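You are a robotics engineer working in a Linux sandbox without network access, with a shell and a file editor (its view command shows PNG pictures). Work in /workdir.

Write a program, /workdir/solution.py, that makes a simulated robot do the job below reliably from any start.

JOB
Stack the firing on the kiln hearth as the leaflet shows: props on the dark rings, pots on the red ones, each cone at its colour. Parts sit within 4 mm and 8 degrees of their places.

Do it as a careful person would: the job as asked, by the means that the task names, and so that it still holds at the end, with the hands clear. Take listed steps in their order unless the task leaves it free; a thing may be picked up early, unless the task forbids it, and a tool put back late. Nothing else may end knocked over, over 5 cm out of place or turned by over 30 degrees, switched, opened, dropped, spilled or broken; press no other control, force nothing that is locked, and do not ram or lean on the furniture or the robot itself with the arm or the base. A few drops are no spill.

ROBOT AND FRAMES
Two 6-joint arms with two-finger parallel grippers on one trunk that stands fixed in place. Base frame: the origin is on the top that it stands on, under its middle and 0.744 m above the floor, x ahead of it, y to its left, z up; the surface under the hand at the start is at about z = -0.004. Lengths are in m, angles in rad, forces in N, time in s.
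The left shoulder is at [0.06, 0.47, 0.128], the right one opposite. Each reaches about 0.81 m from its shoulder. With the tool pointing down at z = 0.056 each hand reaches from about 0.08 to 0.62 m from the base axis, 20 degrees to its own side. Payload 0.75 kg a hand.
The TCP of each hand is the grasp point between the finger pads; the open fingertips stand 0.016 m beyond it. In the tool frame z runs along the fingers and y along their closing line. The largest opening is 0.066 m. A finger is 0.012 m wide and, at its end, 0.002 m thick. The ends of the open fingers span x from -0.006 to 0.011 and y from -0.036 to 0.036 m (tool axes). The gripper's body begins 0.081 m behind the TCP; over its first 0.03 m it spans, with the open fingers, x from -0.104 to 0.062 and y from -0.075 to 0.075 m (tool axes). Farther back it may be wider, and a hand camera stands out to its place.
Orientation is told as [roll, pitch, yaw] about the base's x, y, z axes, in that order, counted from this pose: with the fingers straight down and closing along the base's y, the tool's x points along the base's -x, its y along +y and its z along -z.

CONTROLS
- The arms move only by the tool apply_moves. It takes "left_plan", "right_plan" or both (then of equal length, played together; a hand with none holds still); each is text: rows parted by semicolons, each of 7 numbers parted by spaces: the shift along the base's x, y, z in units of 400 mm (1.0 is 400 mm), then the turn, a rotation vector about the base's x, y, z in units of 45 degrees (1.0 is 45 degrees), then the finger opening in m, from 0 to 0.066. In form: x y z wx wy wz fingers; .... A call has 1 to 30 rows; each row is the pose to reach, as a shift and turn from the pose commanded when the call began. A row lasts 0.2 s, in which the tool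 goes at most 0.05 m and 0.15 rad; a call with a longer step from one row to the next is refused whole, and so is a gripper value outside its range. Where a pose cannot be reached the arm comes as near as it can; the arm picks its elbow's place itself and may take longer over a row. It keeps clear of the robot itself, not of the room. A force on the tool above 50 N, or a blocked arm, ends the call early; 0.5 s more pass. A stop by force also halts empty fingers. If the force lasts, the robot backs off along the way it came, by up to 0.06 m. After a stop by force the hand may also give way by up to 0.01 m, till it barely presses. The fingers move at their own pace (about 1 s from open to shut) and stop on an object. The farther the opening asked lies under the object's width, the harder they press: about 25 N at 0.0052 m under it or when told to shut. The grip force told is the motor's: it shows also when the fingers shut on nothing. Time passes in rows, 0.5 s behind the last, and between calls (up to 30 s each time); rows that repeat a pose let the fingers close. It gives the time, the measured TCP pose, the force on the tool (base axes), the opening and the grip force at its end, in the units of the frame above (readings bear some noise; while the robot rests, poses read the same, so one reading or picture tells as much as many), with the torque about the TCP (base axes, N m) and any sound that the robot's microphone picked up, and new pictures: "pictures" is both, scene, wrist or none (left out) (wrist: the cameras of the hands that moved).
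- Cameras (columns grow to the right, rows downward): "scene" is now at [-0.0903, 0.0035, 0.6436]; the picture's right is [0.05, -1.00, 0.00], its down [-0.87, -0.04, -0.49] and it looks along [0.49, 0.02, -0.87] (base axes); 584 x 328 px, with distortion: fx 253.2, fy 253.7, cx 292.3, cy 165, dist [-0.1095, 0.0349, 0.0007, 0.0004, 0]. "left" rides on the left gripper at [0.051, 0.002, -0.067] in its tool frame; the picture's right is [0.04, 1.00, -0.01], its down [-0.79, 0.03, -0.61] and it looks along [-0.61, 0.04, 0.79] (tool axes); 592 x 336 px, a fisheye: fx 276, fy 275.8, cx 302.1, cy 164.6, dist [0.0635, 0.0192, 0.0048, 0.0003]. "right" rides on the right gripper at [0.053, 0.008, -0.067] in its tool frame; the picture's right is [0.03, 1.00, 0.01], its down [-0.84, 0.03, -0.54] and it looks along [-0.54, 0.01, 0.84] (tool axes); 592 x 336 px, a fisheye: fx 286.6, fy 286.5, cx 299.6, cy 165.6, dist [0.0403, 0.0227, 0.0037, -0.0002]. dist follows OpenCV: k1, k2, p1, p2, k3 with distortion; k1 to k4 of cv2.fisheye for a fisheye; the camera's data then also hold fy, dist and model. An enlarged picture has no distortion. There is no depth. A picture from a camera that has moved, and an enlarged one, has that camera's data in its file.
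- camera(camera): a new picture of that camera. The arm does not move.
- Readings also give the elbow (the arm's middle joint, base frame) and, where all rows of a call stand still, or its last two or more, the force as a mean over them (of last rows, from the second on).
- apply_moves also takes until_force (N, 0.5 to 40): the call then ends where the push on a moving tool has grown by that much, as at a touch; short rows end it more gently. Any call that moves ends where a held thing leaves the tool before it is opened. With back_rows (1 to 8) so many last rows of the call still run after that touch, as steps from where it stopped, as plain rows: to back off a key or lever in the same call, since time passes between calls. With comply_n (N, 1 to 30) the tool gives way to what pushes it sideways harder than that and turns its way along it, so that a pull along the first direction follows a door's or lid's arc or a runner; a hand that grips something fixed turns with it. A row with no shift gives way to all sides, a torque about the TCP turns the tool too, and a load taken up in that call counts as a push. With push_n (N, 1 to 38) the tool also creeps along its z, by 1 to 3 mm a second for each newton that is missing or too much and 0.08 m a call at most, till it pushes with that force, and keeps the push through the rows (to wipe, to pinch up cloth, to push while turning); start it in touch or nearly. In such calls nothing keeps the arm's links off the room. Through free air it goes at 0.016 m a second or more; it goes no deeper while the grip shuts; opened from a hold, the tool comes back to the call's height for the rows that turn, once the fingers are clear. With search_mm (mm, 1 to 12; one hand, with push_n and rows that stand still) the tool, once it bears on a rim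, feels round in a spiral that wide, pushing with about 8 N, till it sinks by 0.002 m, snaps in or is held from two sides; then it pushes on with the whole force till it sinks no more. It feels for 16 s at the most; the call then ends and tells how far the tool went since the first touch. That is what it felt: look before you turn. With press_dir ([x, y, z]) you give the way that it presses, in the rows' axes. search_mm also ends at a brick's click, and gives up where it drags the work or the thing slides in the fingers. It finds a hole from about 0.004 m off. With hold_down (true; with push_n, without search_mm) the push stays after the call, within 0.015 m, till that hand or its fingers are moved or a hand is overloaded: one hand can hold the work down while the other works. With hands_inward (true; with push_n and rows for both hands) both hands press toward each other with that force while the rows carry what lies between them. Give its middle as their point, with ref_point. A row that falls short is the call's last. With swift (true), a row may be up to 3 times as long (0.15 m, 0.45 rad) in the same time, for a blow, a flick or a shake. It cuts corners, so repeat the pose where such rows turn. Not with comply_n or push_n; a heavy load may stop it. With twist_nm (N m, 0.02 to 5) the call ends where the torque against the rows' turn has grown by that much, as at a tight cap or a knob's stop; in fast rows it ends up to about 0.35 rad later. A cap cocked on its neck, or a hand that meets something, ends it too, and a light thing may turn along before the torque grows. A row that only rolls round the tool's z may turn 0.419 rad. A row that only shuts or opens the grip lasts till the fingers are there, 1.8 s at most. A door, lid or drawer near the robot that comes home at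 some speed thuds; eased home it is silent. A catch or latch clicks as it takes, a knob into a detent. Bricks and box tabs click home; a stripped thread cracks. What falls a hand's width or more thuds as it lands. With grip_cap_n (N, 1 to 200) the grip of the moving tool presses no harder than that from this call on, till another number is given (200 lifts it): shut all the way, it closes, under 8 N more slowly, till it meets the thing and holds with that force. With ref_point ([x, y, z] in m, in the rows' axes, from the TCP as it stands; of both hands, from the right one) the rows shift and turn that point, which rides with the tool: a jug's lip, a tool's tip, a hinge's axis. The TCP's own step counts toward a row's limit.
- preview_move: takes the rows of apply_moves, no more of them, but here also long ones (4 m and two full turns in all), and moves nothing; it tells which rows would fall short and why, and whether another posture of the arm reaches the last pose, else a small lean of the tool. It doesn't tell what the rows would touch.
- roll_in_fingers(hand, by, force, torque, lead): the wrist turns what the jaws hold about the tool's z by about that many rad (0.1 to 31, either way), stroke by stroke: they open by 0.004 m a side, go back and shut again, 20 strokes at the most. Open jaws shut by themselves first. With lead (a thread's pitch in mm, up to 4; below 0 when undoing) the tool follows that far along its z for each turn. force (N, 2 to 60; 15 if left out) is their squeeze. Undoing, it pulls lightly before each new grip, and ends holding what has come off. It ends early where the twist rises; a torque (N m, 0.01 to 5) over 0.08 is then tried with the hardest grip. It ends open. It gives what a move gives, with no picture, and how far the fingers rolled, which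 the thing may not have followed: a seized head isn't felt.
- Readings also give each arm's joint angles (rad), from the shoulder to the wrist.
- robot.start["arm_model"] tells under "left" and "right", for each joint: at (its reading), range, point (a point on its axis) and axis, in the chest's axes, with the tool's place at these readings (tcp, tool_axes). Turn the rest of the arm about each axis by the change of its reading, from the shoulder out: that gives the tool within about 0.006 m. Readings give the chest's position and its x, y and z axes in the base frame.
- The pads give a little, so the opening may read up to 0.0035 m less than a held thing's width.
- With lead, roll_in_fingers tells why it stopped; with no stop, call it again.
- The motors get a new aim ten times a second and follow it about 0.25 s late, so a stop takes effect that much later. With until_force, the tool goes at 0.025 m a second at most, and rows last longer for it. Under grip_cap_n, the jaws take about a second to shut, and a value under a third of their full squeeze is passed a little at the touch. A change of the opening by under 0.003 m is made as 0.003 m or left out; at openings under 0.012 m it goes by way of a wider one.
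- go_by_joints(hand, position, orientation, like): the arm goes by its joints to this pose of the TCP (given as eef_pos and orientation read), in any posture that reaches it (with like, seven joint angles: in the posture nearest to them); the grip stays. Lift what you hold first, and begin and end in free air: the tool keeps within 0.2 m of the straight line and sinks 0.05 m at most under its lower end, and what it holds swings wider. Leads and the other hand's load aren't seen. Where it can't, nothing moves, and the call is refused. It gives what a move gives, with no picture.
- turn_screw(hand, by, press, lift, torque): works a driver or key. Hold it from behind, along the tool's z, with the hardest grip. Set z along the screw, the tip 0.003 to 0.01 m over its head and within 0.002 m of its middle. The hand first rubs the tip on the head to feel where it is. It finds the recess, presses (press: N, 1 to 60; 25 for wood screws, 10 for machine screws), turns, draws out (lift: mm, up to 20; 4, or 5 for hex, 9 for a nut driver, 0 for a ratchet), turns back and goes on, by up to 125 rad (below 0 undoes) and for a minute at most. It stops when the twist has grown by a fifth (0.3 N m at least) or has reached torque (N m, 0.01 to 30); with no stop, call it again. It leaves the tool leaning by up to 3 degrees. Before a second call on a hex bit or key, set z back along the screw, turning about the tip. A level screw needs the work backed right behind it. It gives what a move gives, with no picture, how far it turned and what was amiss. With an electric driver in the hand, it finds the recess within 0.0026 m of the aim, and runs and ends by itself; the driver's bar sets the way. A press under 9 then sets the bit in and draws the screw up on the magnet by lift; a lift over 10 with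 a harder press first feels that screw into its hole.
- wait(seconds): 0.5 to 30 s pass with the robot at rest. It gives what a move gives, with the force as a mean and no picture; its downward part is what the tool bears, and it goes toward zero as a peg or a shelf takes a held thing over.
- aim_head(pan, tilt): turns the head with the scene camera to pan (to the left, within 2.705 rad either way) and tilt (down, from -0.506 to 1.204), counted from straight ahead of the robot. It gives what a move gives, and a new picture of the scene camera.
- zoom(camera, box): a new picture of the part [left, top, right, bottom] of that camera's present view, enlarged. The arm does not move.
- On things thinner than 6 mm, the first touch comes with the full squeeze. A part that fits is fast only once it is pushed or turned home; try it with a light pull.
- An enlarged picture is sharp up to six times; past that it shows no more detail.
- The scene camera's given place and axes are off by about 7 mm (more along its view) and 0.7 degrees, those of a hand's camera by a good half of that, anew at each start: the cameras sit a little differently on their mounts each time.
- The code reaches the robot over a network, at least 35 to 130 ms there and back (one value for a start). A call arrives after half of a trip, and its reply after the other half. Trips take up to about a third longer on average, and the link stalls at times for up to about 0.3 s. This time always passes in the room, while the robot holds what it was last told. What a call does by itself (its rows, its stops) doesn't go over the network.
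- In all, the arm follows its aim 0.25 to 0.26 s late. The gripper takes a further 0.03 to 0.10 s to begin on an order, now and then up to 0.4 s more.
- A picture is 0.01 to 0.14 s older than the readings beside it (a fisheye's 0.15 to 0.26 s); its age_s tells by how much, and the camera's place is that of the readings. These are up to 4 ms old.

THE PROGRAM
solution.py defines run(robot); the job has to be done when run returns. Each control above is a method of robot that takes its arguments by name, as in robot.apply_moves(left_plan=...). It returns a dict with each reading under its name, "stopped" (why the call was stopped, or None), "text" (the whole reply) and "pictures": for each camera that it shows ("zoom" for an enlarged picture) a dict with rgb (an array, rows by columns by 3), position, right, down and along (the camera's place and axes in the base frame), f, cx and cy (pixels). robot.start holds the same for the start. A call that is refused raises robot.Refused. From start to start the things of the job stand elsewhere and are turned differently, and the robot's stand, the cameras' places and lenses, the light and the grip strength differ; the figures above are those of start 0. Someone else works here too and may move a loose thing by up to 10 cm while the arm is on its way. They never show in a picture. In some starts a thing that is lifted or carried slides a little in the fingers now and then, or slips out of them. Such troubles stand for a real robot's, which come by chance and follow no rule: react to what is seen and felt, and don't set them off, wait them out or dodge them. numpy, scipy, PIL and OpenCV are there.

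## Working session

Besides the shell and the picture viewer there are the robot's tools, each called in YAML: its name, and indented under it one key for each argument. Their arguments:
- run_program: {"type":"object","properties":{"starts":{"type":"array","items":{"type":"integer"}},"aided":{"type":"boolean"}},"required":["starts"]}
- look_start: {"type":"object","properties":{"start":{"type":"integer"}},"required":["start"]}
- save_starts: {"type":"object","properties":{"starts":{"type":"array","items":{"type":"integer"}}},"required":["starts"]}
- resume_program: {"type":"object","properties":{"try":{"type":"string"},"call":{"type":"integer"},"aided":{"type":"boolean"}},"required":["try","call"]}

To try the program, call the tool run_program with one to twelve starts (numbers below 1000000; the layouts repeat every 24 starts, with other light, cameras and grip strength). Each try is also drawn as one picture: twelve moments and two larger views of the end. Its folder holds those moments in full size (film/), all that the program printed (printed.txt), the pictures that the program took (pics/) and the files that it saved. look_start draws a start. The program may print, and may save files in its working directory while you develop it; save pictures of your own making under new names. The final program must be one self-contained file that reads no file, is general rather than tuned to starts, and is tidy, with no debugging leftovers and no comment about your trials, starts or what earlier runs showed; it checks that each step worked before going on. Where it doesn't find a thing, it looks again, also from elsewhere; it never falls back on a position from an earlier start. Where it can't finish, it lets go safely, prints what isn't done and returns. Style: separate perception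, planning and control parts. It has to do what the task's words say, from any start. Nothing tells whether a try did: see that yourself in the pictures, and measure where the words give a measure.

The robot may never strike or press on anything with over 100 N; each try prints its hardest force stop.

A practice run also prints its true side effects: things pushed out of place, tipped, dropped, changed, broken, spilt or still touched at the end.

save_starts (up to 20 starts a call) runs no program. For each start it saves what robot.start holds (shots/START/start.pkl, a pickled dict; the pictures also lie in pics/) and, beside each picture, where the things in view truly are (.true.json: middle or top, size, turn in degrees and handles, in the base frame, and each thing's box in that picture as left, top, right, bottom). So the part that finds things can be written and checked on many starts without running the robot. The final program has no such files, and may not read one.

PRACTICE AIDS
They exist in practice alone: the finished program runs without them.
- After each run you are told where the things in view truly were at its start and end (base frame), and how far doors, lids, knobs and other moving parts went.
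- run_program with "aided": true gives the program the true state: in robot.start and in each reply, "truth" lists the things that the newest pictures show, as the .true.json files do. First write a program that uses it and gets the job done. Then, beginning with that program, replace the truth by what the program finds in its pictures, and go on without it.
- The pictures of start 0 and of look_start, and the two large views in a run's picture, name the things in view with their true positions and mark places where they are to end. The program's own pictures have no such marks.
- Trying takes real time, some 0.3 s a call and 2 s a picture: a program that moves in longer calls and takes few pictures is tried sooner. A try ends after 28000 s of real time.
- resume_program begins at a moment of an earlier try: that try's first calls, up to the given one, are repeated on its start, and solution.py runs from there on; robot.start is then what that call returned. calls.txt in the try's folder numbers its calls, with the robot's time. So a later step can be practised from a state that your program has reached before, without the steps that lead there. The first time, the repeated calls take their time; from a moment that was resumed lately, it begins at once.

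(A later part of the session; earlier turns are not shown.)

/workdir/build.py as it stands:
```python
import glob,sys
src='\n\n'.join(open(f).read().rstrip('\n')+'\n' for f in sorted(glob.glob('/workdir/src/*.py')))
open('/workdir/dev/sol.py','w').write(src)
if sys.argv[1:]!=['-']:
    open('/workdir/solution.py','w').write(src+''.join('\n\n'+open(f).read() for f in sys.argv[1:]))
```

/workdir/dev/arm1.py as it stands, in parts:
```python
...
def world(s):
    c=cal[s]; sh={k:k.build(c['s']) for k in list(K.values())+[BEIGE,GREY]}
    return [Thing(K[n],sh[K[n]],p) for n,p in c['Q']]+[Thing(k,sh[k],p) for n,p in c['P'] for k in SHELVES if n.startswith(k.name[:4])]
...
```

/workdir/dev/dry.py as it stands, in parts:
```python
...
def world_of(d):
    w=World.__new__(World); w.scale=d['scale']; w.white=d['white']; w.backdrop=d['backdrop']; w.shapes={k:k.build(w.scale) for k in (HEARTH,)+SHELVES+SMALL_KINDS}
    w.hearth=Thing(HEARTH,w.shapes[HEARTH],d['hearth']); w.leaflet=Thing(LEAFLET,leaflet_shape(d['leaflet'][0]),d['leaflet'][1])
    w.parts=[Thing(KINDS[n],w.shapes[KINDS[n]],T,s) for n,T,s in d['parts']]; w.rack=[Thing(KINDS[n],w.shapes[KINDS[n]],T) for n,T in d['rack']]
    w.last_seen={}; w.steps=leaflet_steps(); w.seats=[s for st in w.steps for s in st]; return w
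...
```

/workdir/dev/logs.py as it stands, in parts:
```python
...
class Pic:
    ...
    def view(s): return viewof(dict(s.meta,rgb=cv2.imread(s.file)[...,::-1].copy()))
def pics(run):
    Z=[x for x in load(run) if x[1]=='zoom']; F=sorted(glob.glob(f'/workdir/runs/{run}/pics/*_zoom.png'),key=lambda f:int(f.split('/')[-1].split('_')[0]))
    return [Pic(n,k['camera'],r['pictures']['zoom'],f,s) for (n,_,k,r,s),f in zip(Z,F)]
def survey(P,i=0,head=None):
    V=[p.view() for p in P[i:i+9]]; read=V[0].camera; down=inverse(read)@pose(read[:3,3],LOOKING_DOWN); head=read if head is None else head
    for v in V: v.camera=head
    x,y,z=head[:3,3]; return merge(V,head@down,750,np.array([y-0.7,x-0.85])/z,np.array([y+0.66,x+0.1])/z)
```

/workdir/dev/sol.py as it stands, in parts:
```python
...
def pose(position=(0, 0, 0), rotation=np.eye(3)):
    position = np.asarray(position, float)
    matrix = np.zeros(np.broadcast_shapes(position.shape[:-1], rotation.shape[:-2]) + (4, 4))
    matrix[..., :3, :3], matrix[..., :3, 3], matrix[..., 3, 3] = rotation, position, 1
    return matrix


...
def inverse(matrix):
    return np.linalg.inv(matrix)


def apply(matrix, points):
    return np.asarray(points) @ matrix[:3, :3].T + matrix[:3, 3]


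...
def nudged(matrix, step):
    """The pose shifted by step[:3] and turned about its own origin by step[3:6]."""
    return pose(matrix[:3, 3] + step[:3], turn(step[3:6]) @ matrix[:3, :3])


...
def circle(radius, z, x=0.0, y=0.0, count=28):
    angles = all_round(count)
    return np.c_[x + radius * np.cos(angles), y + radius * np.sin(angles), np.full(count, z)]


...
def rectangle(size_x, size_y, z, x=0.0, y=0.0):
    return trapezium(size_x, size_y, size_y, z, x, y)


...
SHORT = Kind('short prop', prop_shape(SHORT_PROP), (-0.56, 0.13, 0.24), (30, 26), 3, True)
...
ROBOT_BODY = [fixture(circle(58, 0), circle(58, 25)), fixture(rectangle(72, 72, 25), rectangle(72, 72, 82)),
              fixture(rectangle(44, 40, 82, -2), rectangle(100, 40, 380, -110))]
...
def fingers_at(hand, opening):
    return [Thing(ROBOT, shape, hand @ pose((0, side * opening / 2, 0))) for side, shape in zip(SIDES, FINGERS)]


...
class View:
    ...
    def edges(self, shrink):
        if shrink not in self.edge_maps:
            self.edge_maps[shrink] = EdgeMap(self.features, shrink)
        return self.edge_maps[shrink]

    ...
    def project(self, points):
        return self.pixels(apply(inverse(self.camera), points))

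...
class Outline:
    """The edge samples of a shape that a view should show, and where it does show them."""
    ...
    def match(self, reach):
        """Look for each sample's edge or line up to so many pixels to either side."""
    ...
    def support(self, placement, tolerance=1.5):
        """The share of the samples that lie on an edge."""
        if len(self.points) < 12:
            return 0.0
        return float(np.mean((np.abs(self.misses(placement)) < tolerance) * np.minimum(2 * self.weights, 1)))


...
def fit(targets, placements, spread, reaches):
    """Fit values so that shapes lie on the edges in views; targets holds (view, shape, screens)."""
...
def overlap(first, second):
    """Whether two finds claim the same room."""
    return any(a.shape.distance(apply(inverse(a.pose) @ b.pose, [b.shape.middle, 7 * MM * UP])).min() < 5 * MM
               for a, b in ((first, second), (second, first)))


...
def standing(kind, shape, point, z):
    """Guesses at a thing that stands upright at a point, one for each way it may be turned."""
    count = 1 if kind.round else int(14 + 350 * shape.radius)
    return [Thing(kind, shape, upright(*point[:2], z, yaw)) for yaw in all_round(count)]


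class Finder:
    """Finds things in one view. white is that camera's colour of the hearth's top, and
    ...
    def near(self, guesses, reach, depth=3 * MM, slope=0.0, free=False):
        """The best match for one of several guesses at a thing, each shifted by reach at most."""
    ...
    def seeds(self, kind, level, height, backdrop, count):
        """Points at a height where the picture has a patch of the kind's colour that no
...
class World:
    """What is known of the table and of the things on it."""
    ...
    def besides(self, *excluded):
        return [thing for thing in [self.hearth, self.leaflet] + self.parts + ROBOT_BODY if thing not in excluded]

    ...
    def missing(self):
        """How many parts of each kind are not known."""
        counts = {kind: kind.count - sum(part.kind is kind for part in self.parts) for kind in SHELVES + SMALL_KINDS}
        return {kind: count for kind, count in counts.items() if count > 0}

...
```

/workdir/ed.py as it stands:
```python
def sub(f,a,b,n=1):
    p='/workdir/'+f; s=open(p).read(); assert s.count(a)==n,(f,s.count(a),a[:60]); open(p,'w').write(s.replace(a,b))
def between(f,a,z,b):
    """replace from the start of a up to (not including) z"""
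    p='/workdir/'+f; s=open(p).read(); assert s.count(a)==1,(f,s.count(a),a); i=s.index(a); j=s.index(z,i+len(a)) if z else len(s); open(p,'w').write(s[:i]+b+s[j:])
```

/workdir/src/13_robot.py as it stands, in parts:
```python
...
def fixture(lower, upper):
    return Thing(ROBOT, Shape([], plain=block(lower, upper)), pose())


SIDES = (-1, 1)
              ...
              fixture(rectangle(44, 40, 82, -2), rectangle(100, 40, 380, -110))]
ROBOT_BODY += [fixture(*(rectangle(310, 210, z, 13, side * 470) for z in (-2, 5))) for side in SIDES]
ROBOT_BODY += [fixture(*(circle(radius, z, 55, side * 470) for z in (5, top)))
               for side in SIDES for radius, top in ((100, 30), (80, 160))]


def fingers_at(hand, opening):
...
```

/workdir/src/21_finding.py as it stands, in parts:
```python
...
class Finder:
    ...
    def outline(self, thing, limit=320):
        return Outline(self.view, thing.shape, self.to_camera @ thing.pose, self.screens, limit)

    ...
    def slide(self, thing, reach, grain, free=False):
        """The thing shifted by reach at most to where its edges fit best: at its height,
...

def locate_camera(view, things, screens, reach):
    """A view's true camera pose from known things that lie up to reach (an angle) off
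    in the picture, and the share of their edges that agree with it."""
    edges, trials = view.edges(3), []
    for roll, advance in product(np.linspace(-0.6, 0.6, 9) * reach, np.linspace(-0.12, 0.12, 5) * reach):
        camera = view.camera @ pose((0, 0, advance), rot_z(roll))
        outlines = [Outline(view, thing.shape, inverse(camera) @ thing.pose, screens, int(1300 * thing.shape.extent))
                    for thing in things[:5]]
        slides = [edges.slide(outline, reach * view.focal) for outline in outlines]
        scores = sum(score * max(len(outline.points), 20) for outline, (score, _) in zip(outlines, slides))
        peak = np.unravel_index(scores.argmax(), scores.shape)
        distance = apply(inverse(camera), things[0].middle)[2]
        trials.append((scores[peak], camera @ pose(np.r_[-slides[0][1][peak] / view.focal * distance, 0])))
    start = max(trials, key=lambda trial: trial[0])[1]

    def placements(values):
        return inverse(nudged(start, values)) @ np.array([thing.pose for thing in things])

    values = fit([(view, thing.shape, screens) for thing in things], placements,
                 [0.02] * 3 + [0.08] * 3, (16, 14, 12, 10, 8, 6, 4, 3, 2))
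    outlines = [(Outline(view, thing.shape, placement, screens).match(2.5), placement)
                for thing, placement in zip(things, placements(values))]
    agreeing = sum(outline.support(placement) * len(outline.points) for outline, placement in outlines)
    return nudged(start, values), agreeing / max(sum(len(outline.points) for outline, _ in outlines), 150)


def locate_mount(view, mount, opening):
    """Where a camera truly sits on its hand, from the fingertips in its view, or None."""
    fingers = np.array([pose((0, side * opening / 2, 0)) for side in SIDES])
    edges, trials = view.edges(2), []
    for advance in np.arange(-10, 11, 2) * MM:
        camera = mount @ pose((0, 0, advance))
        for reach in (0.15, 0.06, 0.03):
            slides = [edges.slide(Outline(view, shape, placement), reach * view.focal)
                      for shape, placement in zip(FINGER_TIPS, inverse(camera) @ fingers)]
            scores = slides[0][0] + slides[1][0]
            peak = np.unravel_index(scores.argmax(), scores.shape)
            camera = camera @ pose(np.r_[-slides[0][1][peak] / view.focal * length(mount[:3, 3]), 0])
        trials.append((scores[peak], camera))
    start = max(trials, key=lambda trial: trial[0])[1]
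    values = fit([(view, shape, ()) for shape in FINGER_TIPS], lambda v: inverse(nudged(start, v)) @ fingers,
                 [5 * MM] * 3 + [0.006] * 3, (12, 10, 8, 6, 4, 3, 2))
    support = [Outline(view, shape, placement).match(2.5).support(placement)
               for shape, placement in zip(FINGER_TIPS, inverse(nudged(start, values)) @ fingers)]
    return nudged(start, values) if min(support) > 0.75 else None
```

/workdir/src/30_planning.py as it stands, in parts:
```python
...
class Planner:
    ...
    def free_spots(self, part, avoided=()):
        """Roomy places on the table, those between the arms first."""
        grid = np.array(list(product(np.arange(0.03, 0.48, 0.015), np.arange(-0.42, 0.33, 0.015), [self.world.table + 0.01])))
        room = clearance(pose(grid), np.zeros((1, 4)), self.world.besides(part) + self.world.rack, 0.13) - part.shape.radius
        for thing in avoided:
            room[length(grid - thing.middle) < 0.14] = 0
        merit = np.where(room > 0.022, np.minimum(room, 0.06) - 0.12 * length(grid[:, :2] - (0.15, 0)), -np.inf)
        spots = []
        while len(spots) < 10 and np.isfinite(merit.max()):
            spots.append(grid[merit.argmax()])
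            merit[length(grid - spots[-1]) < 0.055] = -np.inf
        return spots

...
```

```bash
cd /workdir && python3 build.py - && cat > dev/t11.py <<'E'
from logs import *
P=pics('018_start11'); V=survey(P); t=time.time(); w=World(V); print(time.time()-t, w.missing())
f=Finder(V,w.white,w.besides())
print([p.round(3) for p in f.seeds(SHORT,w.table,w.table+0.025,w.backdrop,40)])
g=standing(SHORT,w.shapes[SHORT],(0.165,-0.364),w.table)
for scr in (w.besides(),[]):
    r=Finder(V,w.white,scr).near(g,0.03,0); print(r.pose[:3,3],r.score,[i for i,t in enumerate(ROBOT_BODY) if overlap(r,t)], w.table)
im=V.rgb[...,::-1].copy()
for t in ROBOT_BODY:
    cv2.polylines(im,[cv2.convexHull(np.int32(V.project(t.shape.hull)))],True,(0,0,255),1)
cv2.imwrite('/tmp/a.png',im)
E
cd dev && python3 t11.py
```

```text
7.867758750915527 {Kind(name='short prop', build=<function prop_shape.<locals>.<lambda> at 0x7f4ff7a6b560>, colour=(-0.56, 0.13, 0.24), grip=(30, 26), count=3, round=True): 1}
[array([0.449, 0.622, 0.025]), array([0.346, 0.624, 0.025]), array([0.661, 0.614, 0.025]), array([0.278, 0.487, 0.025]), array([0.628, 0.617, 0.025]), array([0.52 , 0.62 , 0.025]), array([0.335, 0.481, 0.025]), array([0.574, 0.617, 0.025]), array([0.259, 0.623, 0.025]), array([0.493, 0.623, 0.025]), array([0.302, 0.627, 0.025]), array([0.393, 0.622, 0.025]), array([0.305, 0.484, 0.025]), array([ 0.129, -0.341,  0.025]), array([0.387, 0.358, 0.025]), array([0.547, 0.623, 0.025]), array([0.394, 0.438, 0.025]), array([0.365, 0.478, 0.025]), array([0.418, 0.475, 0.025]), array([0.391, 0.401, 0.025]), array([0.232, 0.62 , 0.025]), array([0.391, 0.481, 0.025]), array([0.601, 0.62 , 0.025]), array([0.36 , 0.338, 0.025]), array([0.39 , 0.331, 0.025]), array([0.423, 0.619, 0.025]), array([-0.06 , -0.331,  0.025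]), array([-0.073,  0.069,  0.025]), array([-0.034, -0.328,  0.025]), array([0.689, 0.621, 0.025]), array([ 0.171, -0.403,  0.025]), array([-0.076, -0.068,  0.025]), array([ 0.165, -0.377,  0.025]), array([-0.086, -0.334,  0.025]), array([ 0.077, -0.331,  0.025]), array([ 0.332, -0.395,  0.025]), array([ 0.254, -0.371,  0.025]), array([ 0.236, -0.54 ,  0.025]), array([ 0.187, -0.484,  0.025]), array([ 0.044, -0.325,  0.025])]
[ 0.141 -0.364 -0.   ] 0.9557521939277649 [3] 0.0
[ 0.141 -0.364 -0.   ] 0.9316239356994629 [3] 0.0
```

View /tmp/a.png

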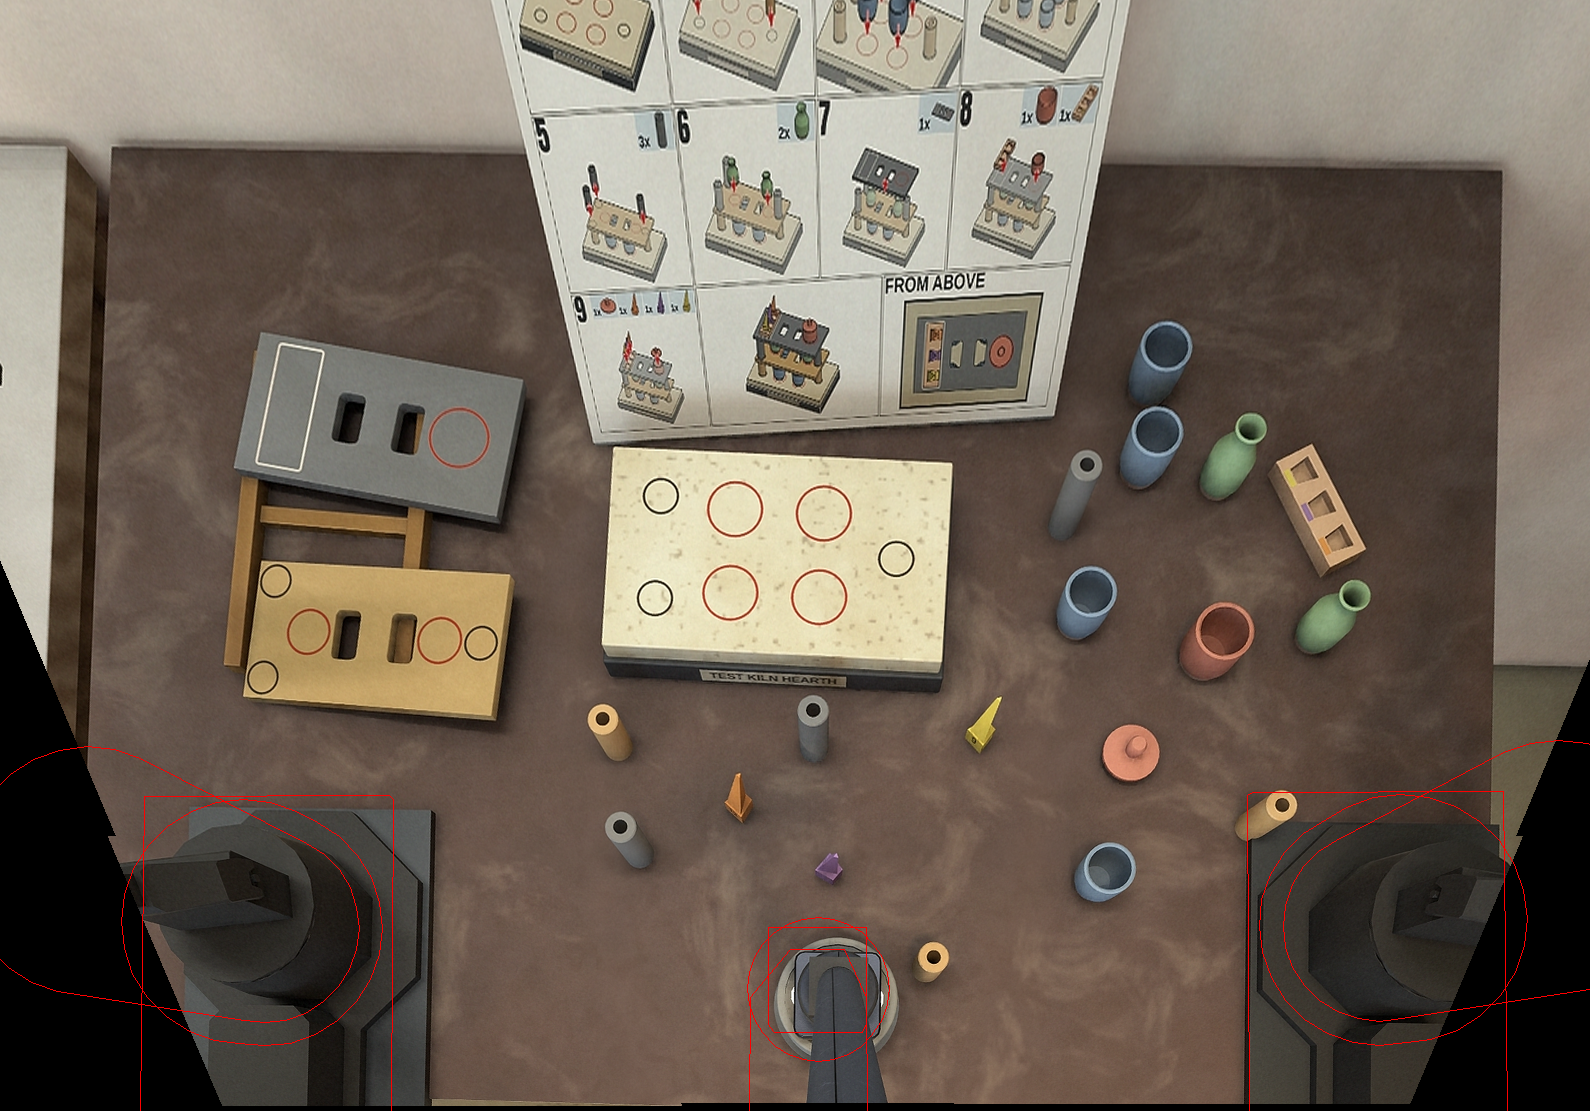

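```bash
cd /workdir && python3 - <<'E'
from ed import *
sub('src/13_robot.py',"ROBOT_BODY += [fixture(*(rectangle(310, 210, z, 13, side * 470) for z in (-2, 5))) for side in SIDES]\n","")
sub('src/13_robot.py',"               for side in SIDES for radius, top in ((100, 30), (80, 160))]\n","               for side in SIDES for radius, top in ((100, 30), (80, 160))]\nBASE_PLATES = [fixture(*(rectangle(310, 210, z, 13, side * 470) for z in (-2, 5))) for side in SIDES]\n")
sub('src/30_planning.py',"self.world.besides(part) + self.world.rack, 0.13)","self.world.besides(part) + self.world.rack + BASE_PLATES, 0.13)")
E
cat ed.py; python3 build.py -; for r in runs/016_* runs/017_* runs/018_*; do echo $r; grep -E "cam |calibrated|  (left|right) " $r/notes.txt | cut -c1-230; done | head -150
```

```text
def sub(f,a,b,n=1):
    p='/workdir/'+f; s=open(p).read(); assert s.count(a)==n,(f,s.count(a),a[:60]); open(p,'w').write(s.replace(a,b))
def between(f,a,z,b):
    """replace from the start of a up to (not including) z"""
    p='/workdir/'+f; s=open(p).read(); assert s.count(a)==1,(f,s.count(a),a); i=s.index(a); j=s.index(z,i+len(a)) if z else len(s); open(p,'w').write(s[:i]+b+s[j:])
runs/016_start0
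[16 t24 c14]   cam 0.92 [-24.  -14.7   0.6] [ 1.6 -2.7 -1.2]
[18 t28 c15]   cam 0.94 [-19.7 -14.   -0.1] [ 0.5 -2.9 -2.3]
[20 t31 c16]   cam 0.86 [-16.  -12.3  -1.3] [ 2.3 -3.  -1. ]
[22 t36 c17]   cam 0.91 [-16.7 -10.3  -3.8] [ 0.  -3.2 -2.3]
[24 t39 c17]   cam 0.95 [-17.   -8.   -4.4] [-0.2 -2.9 -2.6]
[26 t42 c18]   cam 0.91 [-16.5 -11.7  -5.1] [ 0.1 -3.1 -2.6]
[29 t50 c19]   cam 0.96 [-22.4 -12.4  -0.7] [ 0.3 -2.7 -1.5]
[34 t63 c20]   cam 0.89 [-26.   17.2  -5.5] [-2.1 -2.6  0.8]
[36 t66 c20]   cam 0.94 [-22.6  12.6  -8.6] [-0.7 -3.3  1.4]
[38 t70 c21]   cam 0.80 [-10.6  16.   -2.4] [-1.1 -3.3  1.9]
[40 t74 c22]   cam 0.90 [-14.1   8.2 -10.4] [-0.1 -3.4  1.4]
[42 t77 c22]   cam 0.87 [-11.5   2.6  -9.4] [ 0.2 -3.5  1.5]
[44 t80 c23]   cam 0.92 [-10.    6.6  -6.9] [ 0.6 -3.3  1.6]
[46 t85 c24]   cam 0.93 [-18.9  13.4 -12.2] [-0.5 -3.3  0.9]
[47 t90 c25] calibrated scale 0.9418 -> 0.9737 hearth [370.2  68.5  -4.2] yaw -88 tilt 0
[47 t90 c25]   left 7 off [-10.15   2.37   8.74  35.15 -36.59  28.02] base [-1.5 -2.3  0.3] [ 0.2 -0.5  0. ] pinch [ 0.16 -2.19  4.5 ] res [0.6 1.  0.5 0.3 0.6 0.2 0.4] [1. 3. 0. 2. 1. 1. 3.]
[47 t90 c25]   right 7 off [ 16.23   4.57  -2.85 -49.02 -23.84  -1.54] base [-2.2  1.4 -0.2] [-0.2 -0.2  0. ] pinch [-1.79 -3.23 -5.51] res [0.2 0.5 0.2 0.5 0.3 0.3 0.2] [1. 2. 2. 2. 2. 1. 1.]
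runs/016_start1
[16 t25 c16]   cam 0.84 [ 1.7 -0.5  4.2] [-2.5  3.2  5.1]
[18 t28 c16]   cam 0.80 [5.2 1.9 1.9] [-1.  3.  6.]
[20 t32 c17]   cam 0.77 [10.  -6.4  8.6] [-3.6  4.9  5.3]
[22 t36 c18]   cam 0.38 [17.1 16.2  2.2] [-2.6  3.7  3.6]
[24 t40 c18]   cam 0.25 [-35.3   0.8   2.1] [ 4.1  1.9 -5.8]
[26 t43 c19]   cam 0.46 [13.9 22.1  4.3] [-3.3  3.7  3.9]
[28 t48 c20]   cam 0.88 [7.8 3.3 0.3] [-0.9  2.8  4.7]
[32 t60 c21]   cam 0.80 [ 4.5  5.1 11.4] [ 0.1 -1.9 -0.7]
[34 t63 c21]   cam 0.91 [ 0.6  8.8 12.1] [ 1.4 -1.6  0. ]
[36 t67 c22]   cam 0.78 [ 1.9  5.6 12.9] [ 0.9 -1.5 -0.4]
[38 t71 c23]   cam 0.95 [-0.9  9.4 11.9] [ 2.2 -0.9 -0.1]
[40 t75 c23]   cam 0.43 [-8.7 21.3 17.7] [ 1.  -0.7 -1.1]
[42 t78 c24]   cam 0.92 [-4.1 10.4 12.2] [ 2.5 -0.2  1. ]
[44 t83 c25]   cam 0.93 [-0.   8.5 11.5] [ 1.5 -1.5 -0.1]
[45 t88 c25] calibrated scale 1.0566 -> 1.0586 hearth [340.4  19.7  -9.3] yaw -92 tilt 0
[45 t88 c25]   left 4 off [ 22.74   2.27   1.92 -58.55  16.31 -78.38] base [4.1 1.9 0.3] [-0.4 -0.   0. ] pinch [ -1.43  -3.02 -11.17] res [0.7 1.3 0.7 0.3] [3. 4. 3. 3.]
[45 t88 c25]   right 6 off [  8.23   2.26  -3.94 -10.01 -39.28   4.32] base [-3.3 -0.8 -0.1] [0.1 0.1 0. ] pinch [-0.56  0.18  4.22] res [0.6 0.5 0.4 0.3 0.7 0.4] [2. 3. 1. 2. 3. 3.]
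runs/017_start0
[17 t21 c11]   cam 0.92 [-23.  -15.1  -0.4] [ 1.5 -2.6 -1.3]
[19 t25 c12]   cam 0.94 [-19.6 -14.1  -0.1] [ 0.5 -2.9 -2.2]
[21 t29 c13]   cam 0.86 [-15.8 -11.9  -1.1] [ 2.3 -3.  -1. ]
[23 t33 c14]   cam 0.92 [-16.4 -10.4  -3.7] [ 0.  -3.2 -2.3]
[25 t36 c14]   cam 0.95 [-17.1  -8.3  -4.1] [-0.1 -3.  -2.6]
[27 t39 c15]   cam 0.91 [-16.2 -11.9  -5.1] [ 0.1 -3.1 -2.5]
[30 t46 c16]   cam 0.95 [-22.7 -13.2  -0.8] [ 0.3 -2.7 -1.5]
[35 t60 c17]   cam 0.88 [-26.1  17.1  -5.5] [-2.1 -2.6  0.8]
[37 t63 c17]   cam 0.95 [-22.4  12.7  -8.2] [-0.7 -3.4  1.2]
[39 t67 c18]   cam 0.80 [-11.   16.   -2.5] [-1.1 -3.3  1.9]
[41 t71 c19]   cam 0.89 [-14.3   7.5  -9.7] [-0.1 -3.5  1.3]
[43 t74 c19]   cam 0.87 [-11.2   2.7  -8.9] [ 0.3 -3.4  1.3]
[45 t77 c20]   cam 0.92 [-10.    6.4  -6.6] [ 0.6 -3.3  1.6]
[47 t82 c21]   cam 0.92 [-19.1  13.6 -12.3] [-0.5 -3.3  0.9]
[48 t87 c22] calibrated scale 0.9419 -> 0.9738 hearth [370.   68.5  -3.9] yaw -88 tilt 0
[48 t87 c22]   left 7 off [-11.04   3.33   8.23  35.98 -36.05  26.3 ] base [-1.6 -2.4  0.5] [ 0.1 -0.4  0. ] pinch [ 0.16 -2.19  4.5 ] res [0.5 1.  0.1 0.2 0.5 0.4 0.3] [1. 2. 1. 1. 2. 1. 1.]
[48 t87 c22]   right 7 off [ 16.22   3.83  -2.5  -49.24 -23.58  -1.94] base [-2.1  1.5 -0.4] [-0.2 -0.3  0. ] pinch [-1.78 -3.23 -5.5 ] res [0.2 0.3 0.3 0.6 0.5 0.3 0.2] [1. 2. 1. 1. 1. 1. 1.]
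runs/017_start1
[17 t20 c11]   cam 0.84 [ 1.5 -0.4  4.4] [-2.5  3.2  5.1]
[19 t24 c12]   cam 0.80 [5.3 1.9 1.7] [-1.  3.  6.]
[21 t28 c12]   cam 0.77 [ 9.8 -6.6  8.8] [-3.6  4.8  5.3]
[23 t32 c13]   cam 0.39 [17.  15.8  2.1] [-2.5  3.7  3.7]
[25 t35 c13]   cam 0.23 [-39.6  -0.9   0.4] [ 4.7  0.8 -5.6]
[27 t38 c14]   cam 0.49 [14.1 20.2  3.7] [-3.1  3.6  4.2]
[29 t44 c15]   cam 0.89 [8.  3.2 0.3] [-0.9  2.9  4.7]
[33 t55 c16]   cam 0.81 [ 4.5  5.2 11.5] [ 0.1 -2.  -0.7]
[35 t58 c16]   cam 0.90 [ 0.6  8.7 12.1] [ 1.5 -1.5  0. ]
[37 t62 c17]   cam 0.79 [ 1.8  5.5 12.6] [ 1.  -1.6 -0.5]
[39 t66 c18]   cam 0.95 [-1.1  9.3 12.4] [ 2.3 -0.9 -0.1]
[41 t70 c18]   cam 0.43 [-8.6 21.5 17.3] [ 1.  -0.8 -1.1]
[43 t73 c19]   cam 0.92 [-4.4 10.3 12.4] [ 2.5 -0.2  1.1]
[45 t78 c20]   cam 0.93 [ 0.3  8.2 11.2] [ 1.6 -1.3 -0.1]
[46 t83 c20] calibrated scale 1.0566 -> 1.0588 hearth [340.5  19.8  -9.2] yaw -92 tilt 0
[46 t83 c20]   left 4 off [ 23.87   1.8    2.69 -59.2   15.74 -77.36] base [4.1 1.7 0.4] [-0.4 -0.   0. ] pinch [ -1.44  -3.02 -11.19] res [0.6 1.3 0.7 0.4] [3. 3. 3. 3.]
[46 t83 c20]   right 6 off [  7.29   1.06  -3.66  -8.68 -39.71   3.1 ] base [-3.3 -0.7 -0.3] [0.1 0.1 0. ] pinch [-0.55  0.18  4.31] res [0.6 0.5 0.2 0.5 0.5 0.2] [1. 2. 1. 2. 1. 1.]
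runs/018_start11
[17 t20 c10]   cam 0.88 [-21.6 -37.5  -5.4] [-0.6 -0.3 -1.5]
[19 t24 c11]   cam 0.91 [-20.9 -28.   -2.5] [-0.4  0.3 -1.5]
[21 t28 c12]   cam 0.47 [-44.3 -48.2   1.8] [ 0.6 -1.2  1.4]
[23 t32 c13]   cam 0.13 [-23.8  50.2   2.7] [ 3.9 -2.2 -4.5]
[25 t35 c13]   cam 0.91 [-21.8 -14.3  -1.1] [-0.7  0.5 -1.7]
[27 t38 c14]   cam 0.91 [-17.2 -16.8  -5.1] [-0.4  0.7 -1.8]
[29 t44 c15]   cam 0.91 [-21.3 -25.9  -6. ] [-0.4  0.4 -1.7]
[33 t55 c16]   cam 0.28 [-65.9 -10.6  23.7] [-2.1  1.1 -4.3]
[35 t58 c16]   cam 0.92 [-28.4 -16.3  -5.7] [ 0.2  1.7 -1.1]
[37 t62 c17]   cam 0.85 [-24.9  -0.4  -3. ] [ 0.5  1.5 -1.4]
[39 t66 c17]   cam 0.50 [-19.6 -19.6   3.1] [-0.7  2.9 -1.4]
[41 t70 c18]   cam 0.19 [-35.7 -17.2   9.2] [-2.3  2.  -0.1]
[43 t73 c18]   cam 0.91 [-10.1 -18.5  -5.9] [-1.2  2.6 -1.7]
[45 t78 c19]   cam 0.93 [-25.2 -16.9  -8.9] [ 0.   1.9 -0.5]
[46 t83 c20] calibrated scale 0.9366 -> 0.9830 hearth [369.8  52.9  -7.3] yaw -93 tilt 0
[46 t83 c20]   left 5 off [-4.17  6.02 -2.57 -8.02 -8.33 10.89] base [-2.6 -0.3  0.5] [-0.3  0.1  0. ] pinch [-2.66  0.87  2.95] res [1.2 1.1 0.1 0.6 0.8] [1. 2. 1. 1. 1.]
[46 t83 c20]   right 5 off [-14.17  -9.84   0.95  36.7   22.18  -7.88] base [-1.5 -3.4 -0.3] [-0.   0.3  0. ] pinch [-0.38  0.17 -3.94] res [0.1 0.4 5.8 0.8 0.6] [3. 4. 8. 1. 2.]
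runs/018_start2
[19 t25 c11]   cam 0.80 [-5.4 -4.2  8.2] [-1.3 -0.4  1.4]
[21 t29 c11]   cam 0.89 [-3.7 -9.7  3.5] [-1.5  0.3  1.3]
[23 t33 c12]   cam 0.71 [-2.2 -8.2  8.7] [-1.5 -0.1  1.9]
[25 t37 c13]   cam 0.82 [ 3.  -9.4  5.3] [-1.7  0.8  1.4]
[27 t40 c13]   cam 0.79 [ 5.4 -5.9  6.9] [-1.9  1.   1. ]
[29 t43 c14]   cam 0.87 [ 1.2 -9.   8.1] [-1.5  1.3  0.6]
[31 t48 c15]   cam 0.88 [ -1.1 -10.3   2.9] [-1.5  0.5  0.9]
[35 t59 c15]   cam 0.86 [10.8 -8.6  7.6] [-0.2  4.1  0.3]
[37 t62 c16]   cam 0.91 [ 11.9 -10.5  10.7] [-2.   3.6 -1.2]
[39 t66 c17]   cam 0.39 [ -9.4 -22.8  11.8] [-0.2  3.8 -1.1]
[41 t70 c17]   cam 0.93 [ 12.8 -13.5  12. ] [-2.3  3.6 -1. ]
[43 t74 c18]   cam 0.86 [ 12.  -14.7   9.6] [-2.4  3.1 -1.6]
[45 t77 c18]   cam 0.91 [ 11.4 -15.9   7.4] [-2.2  3.  -2.4]
[47 t81 c19]   cam 0.92 [ 13.5 -10.7  11.9] [-2.2  3.7 -0.9]
[48 t86 c20] calibrated scale 1.0499 -> 1.0470 hearth [376.8  23.3  -1.7] yaw -94 tilt 0
[48 t86 c20]   left 7 off [ -1.23   0.01   0.17 -23.1  -20.13  -7.38] base [-2.9  0.9  0.4] [-0.  -0.1  0. ] pinch [ 2.09 -6.15 -2.  ] res [0.4 0.4 0.5 0.2 0.2 0.4 0.2] [1. 2. 1. 2. 1. 1. 1.]
[48 t86 c20]   right 6 off [-19.74  -3.03   0.87  26.85  63.83  16.13] base [ 4.1 -0.9 -0.3] [0.  0.1 0. ] pinch [ 2.17 -2.77  4.13] res [0.2 0.6 0.2 0.3 0.3 0.3] [0. 1. 2. 1. 2. 1.]
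runs/018_start3
[17 t25 c16]   cam 0.88 [-9.6 -9.7 -1.9] [-0.6 -2.3 -5. ]
[19 t29 c17]   cam 0.89 [-6.  -3.9 -2. ] [-0.  -0.2 -5.5]
[21 t33 c18]   cam 0.85 [ 2.5 -5.4 -0. ] [ 1.  -3.3 -4.6]
[23 t37 c18]   cam 0.90 [-1.6  5.  -3. ] [-0.8 -0.3 -5.5]
[25 t40 c19]   cam 0.95 [-3.5 10.9 -2. ] [ 0.  -0.2 -5.7]
[27 t43 c20]   cam 0.88 [ 0.4  5.7 -2.7] [ 1.7 -0.7 -5.3]
[29 t48 c20]   cam 0.90 [-4.4 -2.7 -5.7] [-0.1 -0.1 -5.5]
[33 t59 c21]   cam 0.33 [-64.   13.2   4.8] [ 1.   0.6 -3. ]
[35 t62 c22]   cam 0.91 [2.2 3.  1.9] [-1.2  4.4  1.4]
[37 t66 c22]   cam 0.85 [ 3.  14.4  1.2] [0.9 2.9 2.6]
[39 t70 c23]   cam 0.94 [ 6.1 -5.6  5.5] [-1.9  3.6  1.6]
[41 t74 c24]   cam 0.90 [  6.4 -11.6   4.3] [-3.1  3.   1. ]
[43 t76 c24]   cam 0.89 [ 9.6 -8.5 -0.7] [-3.7  2.3 -0.2]
[45 t81 c25]   cam 0.92 [5.3 0.5 1.4] [-1.3  4.4  1.9]
[46 t86 c26] calibrated scale 0.9009 -> 0.9296 hearth [385.4 -11.2  -6.8] yaw -96 tilt 0
[46 t86 c26]   left 7 off [ -9.76   3.     2.65   1.12 -17.79  87.65] base [-4.3  2.3  0.2] [-0.1 -0.3  0. ] pinch [ 0.18 -0.73 -3.71] res [0.7 1.5 0.8 0.6 0.3 0.6 1. ] [2. 3. 4. 5. 2. 2. 5.]
[46 t86 c26]   right 6 off [-16.29  -1.57  -2.34  35.73  72.22 -41.99] base [ 3.6 -0.8 -0.1] [ 0.2 -0.1  0. ] pinch [ 4.31 -0.03 -1.87] res [0.4 0.3 0.2 0.5 0.3 0.6] [2. 4. 1. 1. 1. 1.]
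runs/018_start4
[17 t21 c10]   cam 0.88 [-12.4  -4.8   0.9] [-2.6 -1.8  0.7]
[19 t25 c11]   cam 0.55 [-12.1 -12.4   1.5] [-1.7 -0.3  0.3]
[21 t29 c12]   cam 0.92 [-5.8 -3.7  2.8] [-3.2  0.4  0.5]
[23 t33 c12]   cam 0.36 [-17.7  -8.4  16.1] [-1.6  1.4  1.3]
[25 t36 c13]   cam 0.85 [-6.6 -1.3  5.1] [-2.3  1.6 -0.6]
[28 t43 c13]   cam 0.91 [-14.8  -2.7  -0.1] [-3.   0.4 -0.6]
[33 t57 c14]   cam 0.87 [-9.2  1.1  0.7] [ 2.1  2.1 -0.2]
[35 t61 c15]   cam 0.92 [-6.3 -2.2  2.1] [ 0.5  2.4 -0.2]
[37 t65 c16]   cam 0.86 [-7.2  3.   0.9] [ 0.9  2.4 -1.3]
[39 t69 c16]   cam 0.96 [-3.7 -1.9  4.2] [-0.2  2.4 -0.4]
[41 t72 c17]   cam 0.94 [-2.6 -2.3  2.6] [-0.8  2.3 -0.6]
[43 t75 c17]   cam 0.94 [-2.5 -2.2 -0.8] [-0.8  2.3 -0.7]
[45 t80 c18]   cam 0.94 [-4.8 -0.7  1.1] [0.4 2.4 0.1]
[46 t85 c19] calibrated scale 0.9598 -> 0.9767 hearth [348.9  83.6  -4.6] yaw -95 tilt 0
[46 t85 c19]   left 5 off [  4.25   0.84  -3.11 -30.33 -36.44  10.9 ] base [-4.2  2.7  0.1] [-0.4  0.3  0. ] pinch [-0.59 -4.73 -1.22] res [1.2 4.  0.3 0.7 0.5] [ 3. 28.  2.  1.  4.]
[46 t85 c19]   right 7 off [-17.13   0.55   4.46  43.78  18.21   1.53] base [ 2.2 -2.1 -0. ] [ 0.1 -0.2  0. ] pinch [-1.26 -0.14  1.82] res [0.2 0.3 0.4 0.2 0.4 0.5 0.4] [2. 2. 1. 1. 1. 1. 2.]
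runs/018_start5
[17 t22 c13]   cam 0.89 [-17.9 -10.5   8.1] [-0.8 -5.4 -1.1]
[19 t26 c13]   cam 0.40 [-10.4 -29.    5.4] [-0.7 -1.7 -3.3]
[21 t29 c14]   cam 0.61 [ -4.9 -15.1  18.3] [-0.4 -4.5 -0.6]
[23 t33 c15]   cam 0.31 [-10.2 -41.9   4.5] [-0.4 -1.9 -0.2]
[25 t37 c15]   cam 0.93 [-25.  -12.1  10.2] [-4.8 -2.9 -4.1]
[27 t40 c16]   cam 0.39 [-13.  -36.1   9.7] [-2.  -1.  -2.7]
```

```bash
cd /workdir && python3 - <<'E'
from ed import *
between('src/21_finding.py','def locate_camera(','def locate_mount(','''def aim_roughly(view, camera, things, screens, reach):
    """A better camera pose for a view, in which known things lie up to reach (an angle) off."""
    def slid(trial):
        outlines = [Outline(view, thing.shape, inverse(trial) @ thing.pose, screens, int(1300 * thing.shape.extent))
                    for thing in things]
        slides = [view.edges(4 if reach > 0.1 else 2.5).slide(outline, reach * view.focal) for outline in outlines]
        scores = sum(score * max(len(outline.points), 20) for outline, (score, _) in zip(outlines, slides))
        peak = np.unravel_index(scores.argmax(), scores.shape)
        return scores[peak], trial @ pose(np.r_[-slides[0][1][peak] / view.focal * pivot[2, 3], 0])

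    pivot = pose(apply(inverse(camera), things[0].middle))
    for way in np.diag([0, 0, 0.14, 0.6, 0.6, 0.6])[[5, 2, 3, 4]]:
        trials = [camera @ nudged(pivot, share * reach * way) @ inverse(pivot) for share in np.linspace(-1, 1, 7)]
        camera = max(map(slid, trials), key=lambda result: result[0])[1]
    return camera


def locate_camera(view, start, things, screens, reach):
    """A view's true camera pose, and the share of the known things' edges that agree with it."""
    for share in (1, 0.6, 0.35):
        start = aim_roughly(view, start, things[:3], screens, share * reach)

    def placements(values):
        return inverse(nudged(start, values)) @ np.array([thing.pose for thing in things])

    values = fit([(view, thing.shape, screens) for thing in things], placements,
                 [0.02] * 3 + [0.08] * 3, (10, 8, 6, 5, 4, 3, 2))
    outlines = [(Outline(view, thing.shape, placement, screens).match(2.5), placement)
                for thing, placement in zip(things, placements(values))]
    agreeing = sum(outline.support(placement) * len(outline.points) for outline, placement in outlines)
    return nudged(start, values), agreeing / max(sum(len(outline.points) for outline, _ in outlines), 150)


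''')
E
python3 build.py - && cat > dev/t12.py <<'E'
from logs import *
for run in sys.argv[1:]:
    P=pics(run); H=[p for p in P if p.cam!='scene' and np.all(p.snap['arms'][0]['offsets']==0)]
    w=world_of(H[0].snap); out=[]; t=time.time()
    for p in H:
        a=p.snap['arms'][p.cam=='right']; v=p.view(); fingers=fingers_at(inverse(a['mount']),a['state'][p.cam+'_opening'])
        c,s=locate_camera(v,v.camera,[w.hearth]+w.parts,[(f.shape,f.pose) for f in fingers],0.22); out.append('%s%.2f'%(p.cam[0],s))
    print(run,*out,'%.1fs'%((time.time()-t)/len(H)))
E
cd dev && python3 t12.py 017_start1 018_start11 018_start5 018_start4 & cd /workdir/dev && python3 t12.py 017_start0 018_start2 018_start3 018_start9; wait
```

```text
017_start1 l0.83 l0.79 l0.78 l0.58 l0.33 l0.89 l0.88 r0.81 r0.89 r0.35 r0.95 r0.19 r0.91 r0.94 0.6s
018_start11 l0.88 l0.91 l0.53 l0.93 l0.30 l0.91 l0.67 r0.30 r0.92 r0.42 r0.94 r0.20 r0.72 r0.73 0.6s
018_start5 l0.89 l0.93 l0.84 l0.92 l0.29 l0.89 l0.89 r0.30 r0.64 r0.49 r0.92 r0.68 r0.44 r0.52 0.6s
018_start4 l0.88 l0.66 l0.91 l0.18 l0.85 l0.91 r0.29 r0.92 r0.46 r0.96 r0.34 r0.94 r0.94 0.6s
017_start0 l0.92 l0.93 l0.86 l0.93 l0.95 l0.91 l0.94 r0.88 r0.95 r0.41 r0.90 r0.88 r0.92 r0.68 0.6s
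018_start2 l0.80 l0.89 l0.72 l0.82 l0.79 l0.87 l0.88 r0.49 r0.91 r0.30 r0.92 r0.86 r0.70 r0.54 0.6s
018_start3 l0.88 l0.89 l0.35 l0.90 l0.29 l0.88 l0.90 r0.28 r0.91 r0.32 r0.94 r0.90 r0.89 r0.92 0.6s
018_start9 l0.84 l0.86 l0.81 l0.93 l0.26 l0.93 l0.90 r0.53 r0.94 r0.45 r0.93 r0.90 r0.93 r0.92 0.6s
```

```bash
cd /workdir && cat > dev/t13.py <<'E'
from logs import *
ims=[]
for run,idx in (('018_start11',(4,7,9)),('018_start5',(4,7,9))):
    P=pics(run); H=[p for p in P if p.cam!='scene' and np.all(p.snap['arms'][0]['offsets']==0)]
    w=world_of(H[0].snap)
    for i in idx:
        p=H[i]; a=p.snap['arms'][p.cam=='right']; v=p.view(); fingers=fingers_at(inverse(a['mount']),a['state'][p.cam+'_opening']); scr=[(f.shape,f.pose) for f in fingers]
        th=[w.hearth]+w.parts; im=v.rgb[...,::-1].copy(); c0=v.camera; c1=aim_roughly(v,c0,th[:3],scr,0.22); c,s=locate_camera(v,v.camera,th,scr,0.22)
        for cam,col in ((c0,(255,0,0)),(c1,(0,255,255)),(c,(0,0,255))):
            for t in th[:3]:
                for q in Outline(v,t.shape,inverse(cam)@t.pose,scr).expected: cv2.circle(im,tuple(np.round(q*16).astype(int)),14,col,-1,cv2.LINE_AA,4)
        ims.append(cv2.resize(im,(592,592)))
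cv2.imwrite('/tmp/a.png',np.vstack([np.hstack(ims[:3]),np.hstack(ims[3:])]))
E
cd dev && python3 t13.py
```

```text
(no output)
```

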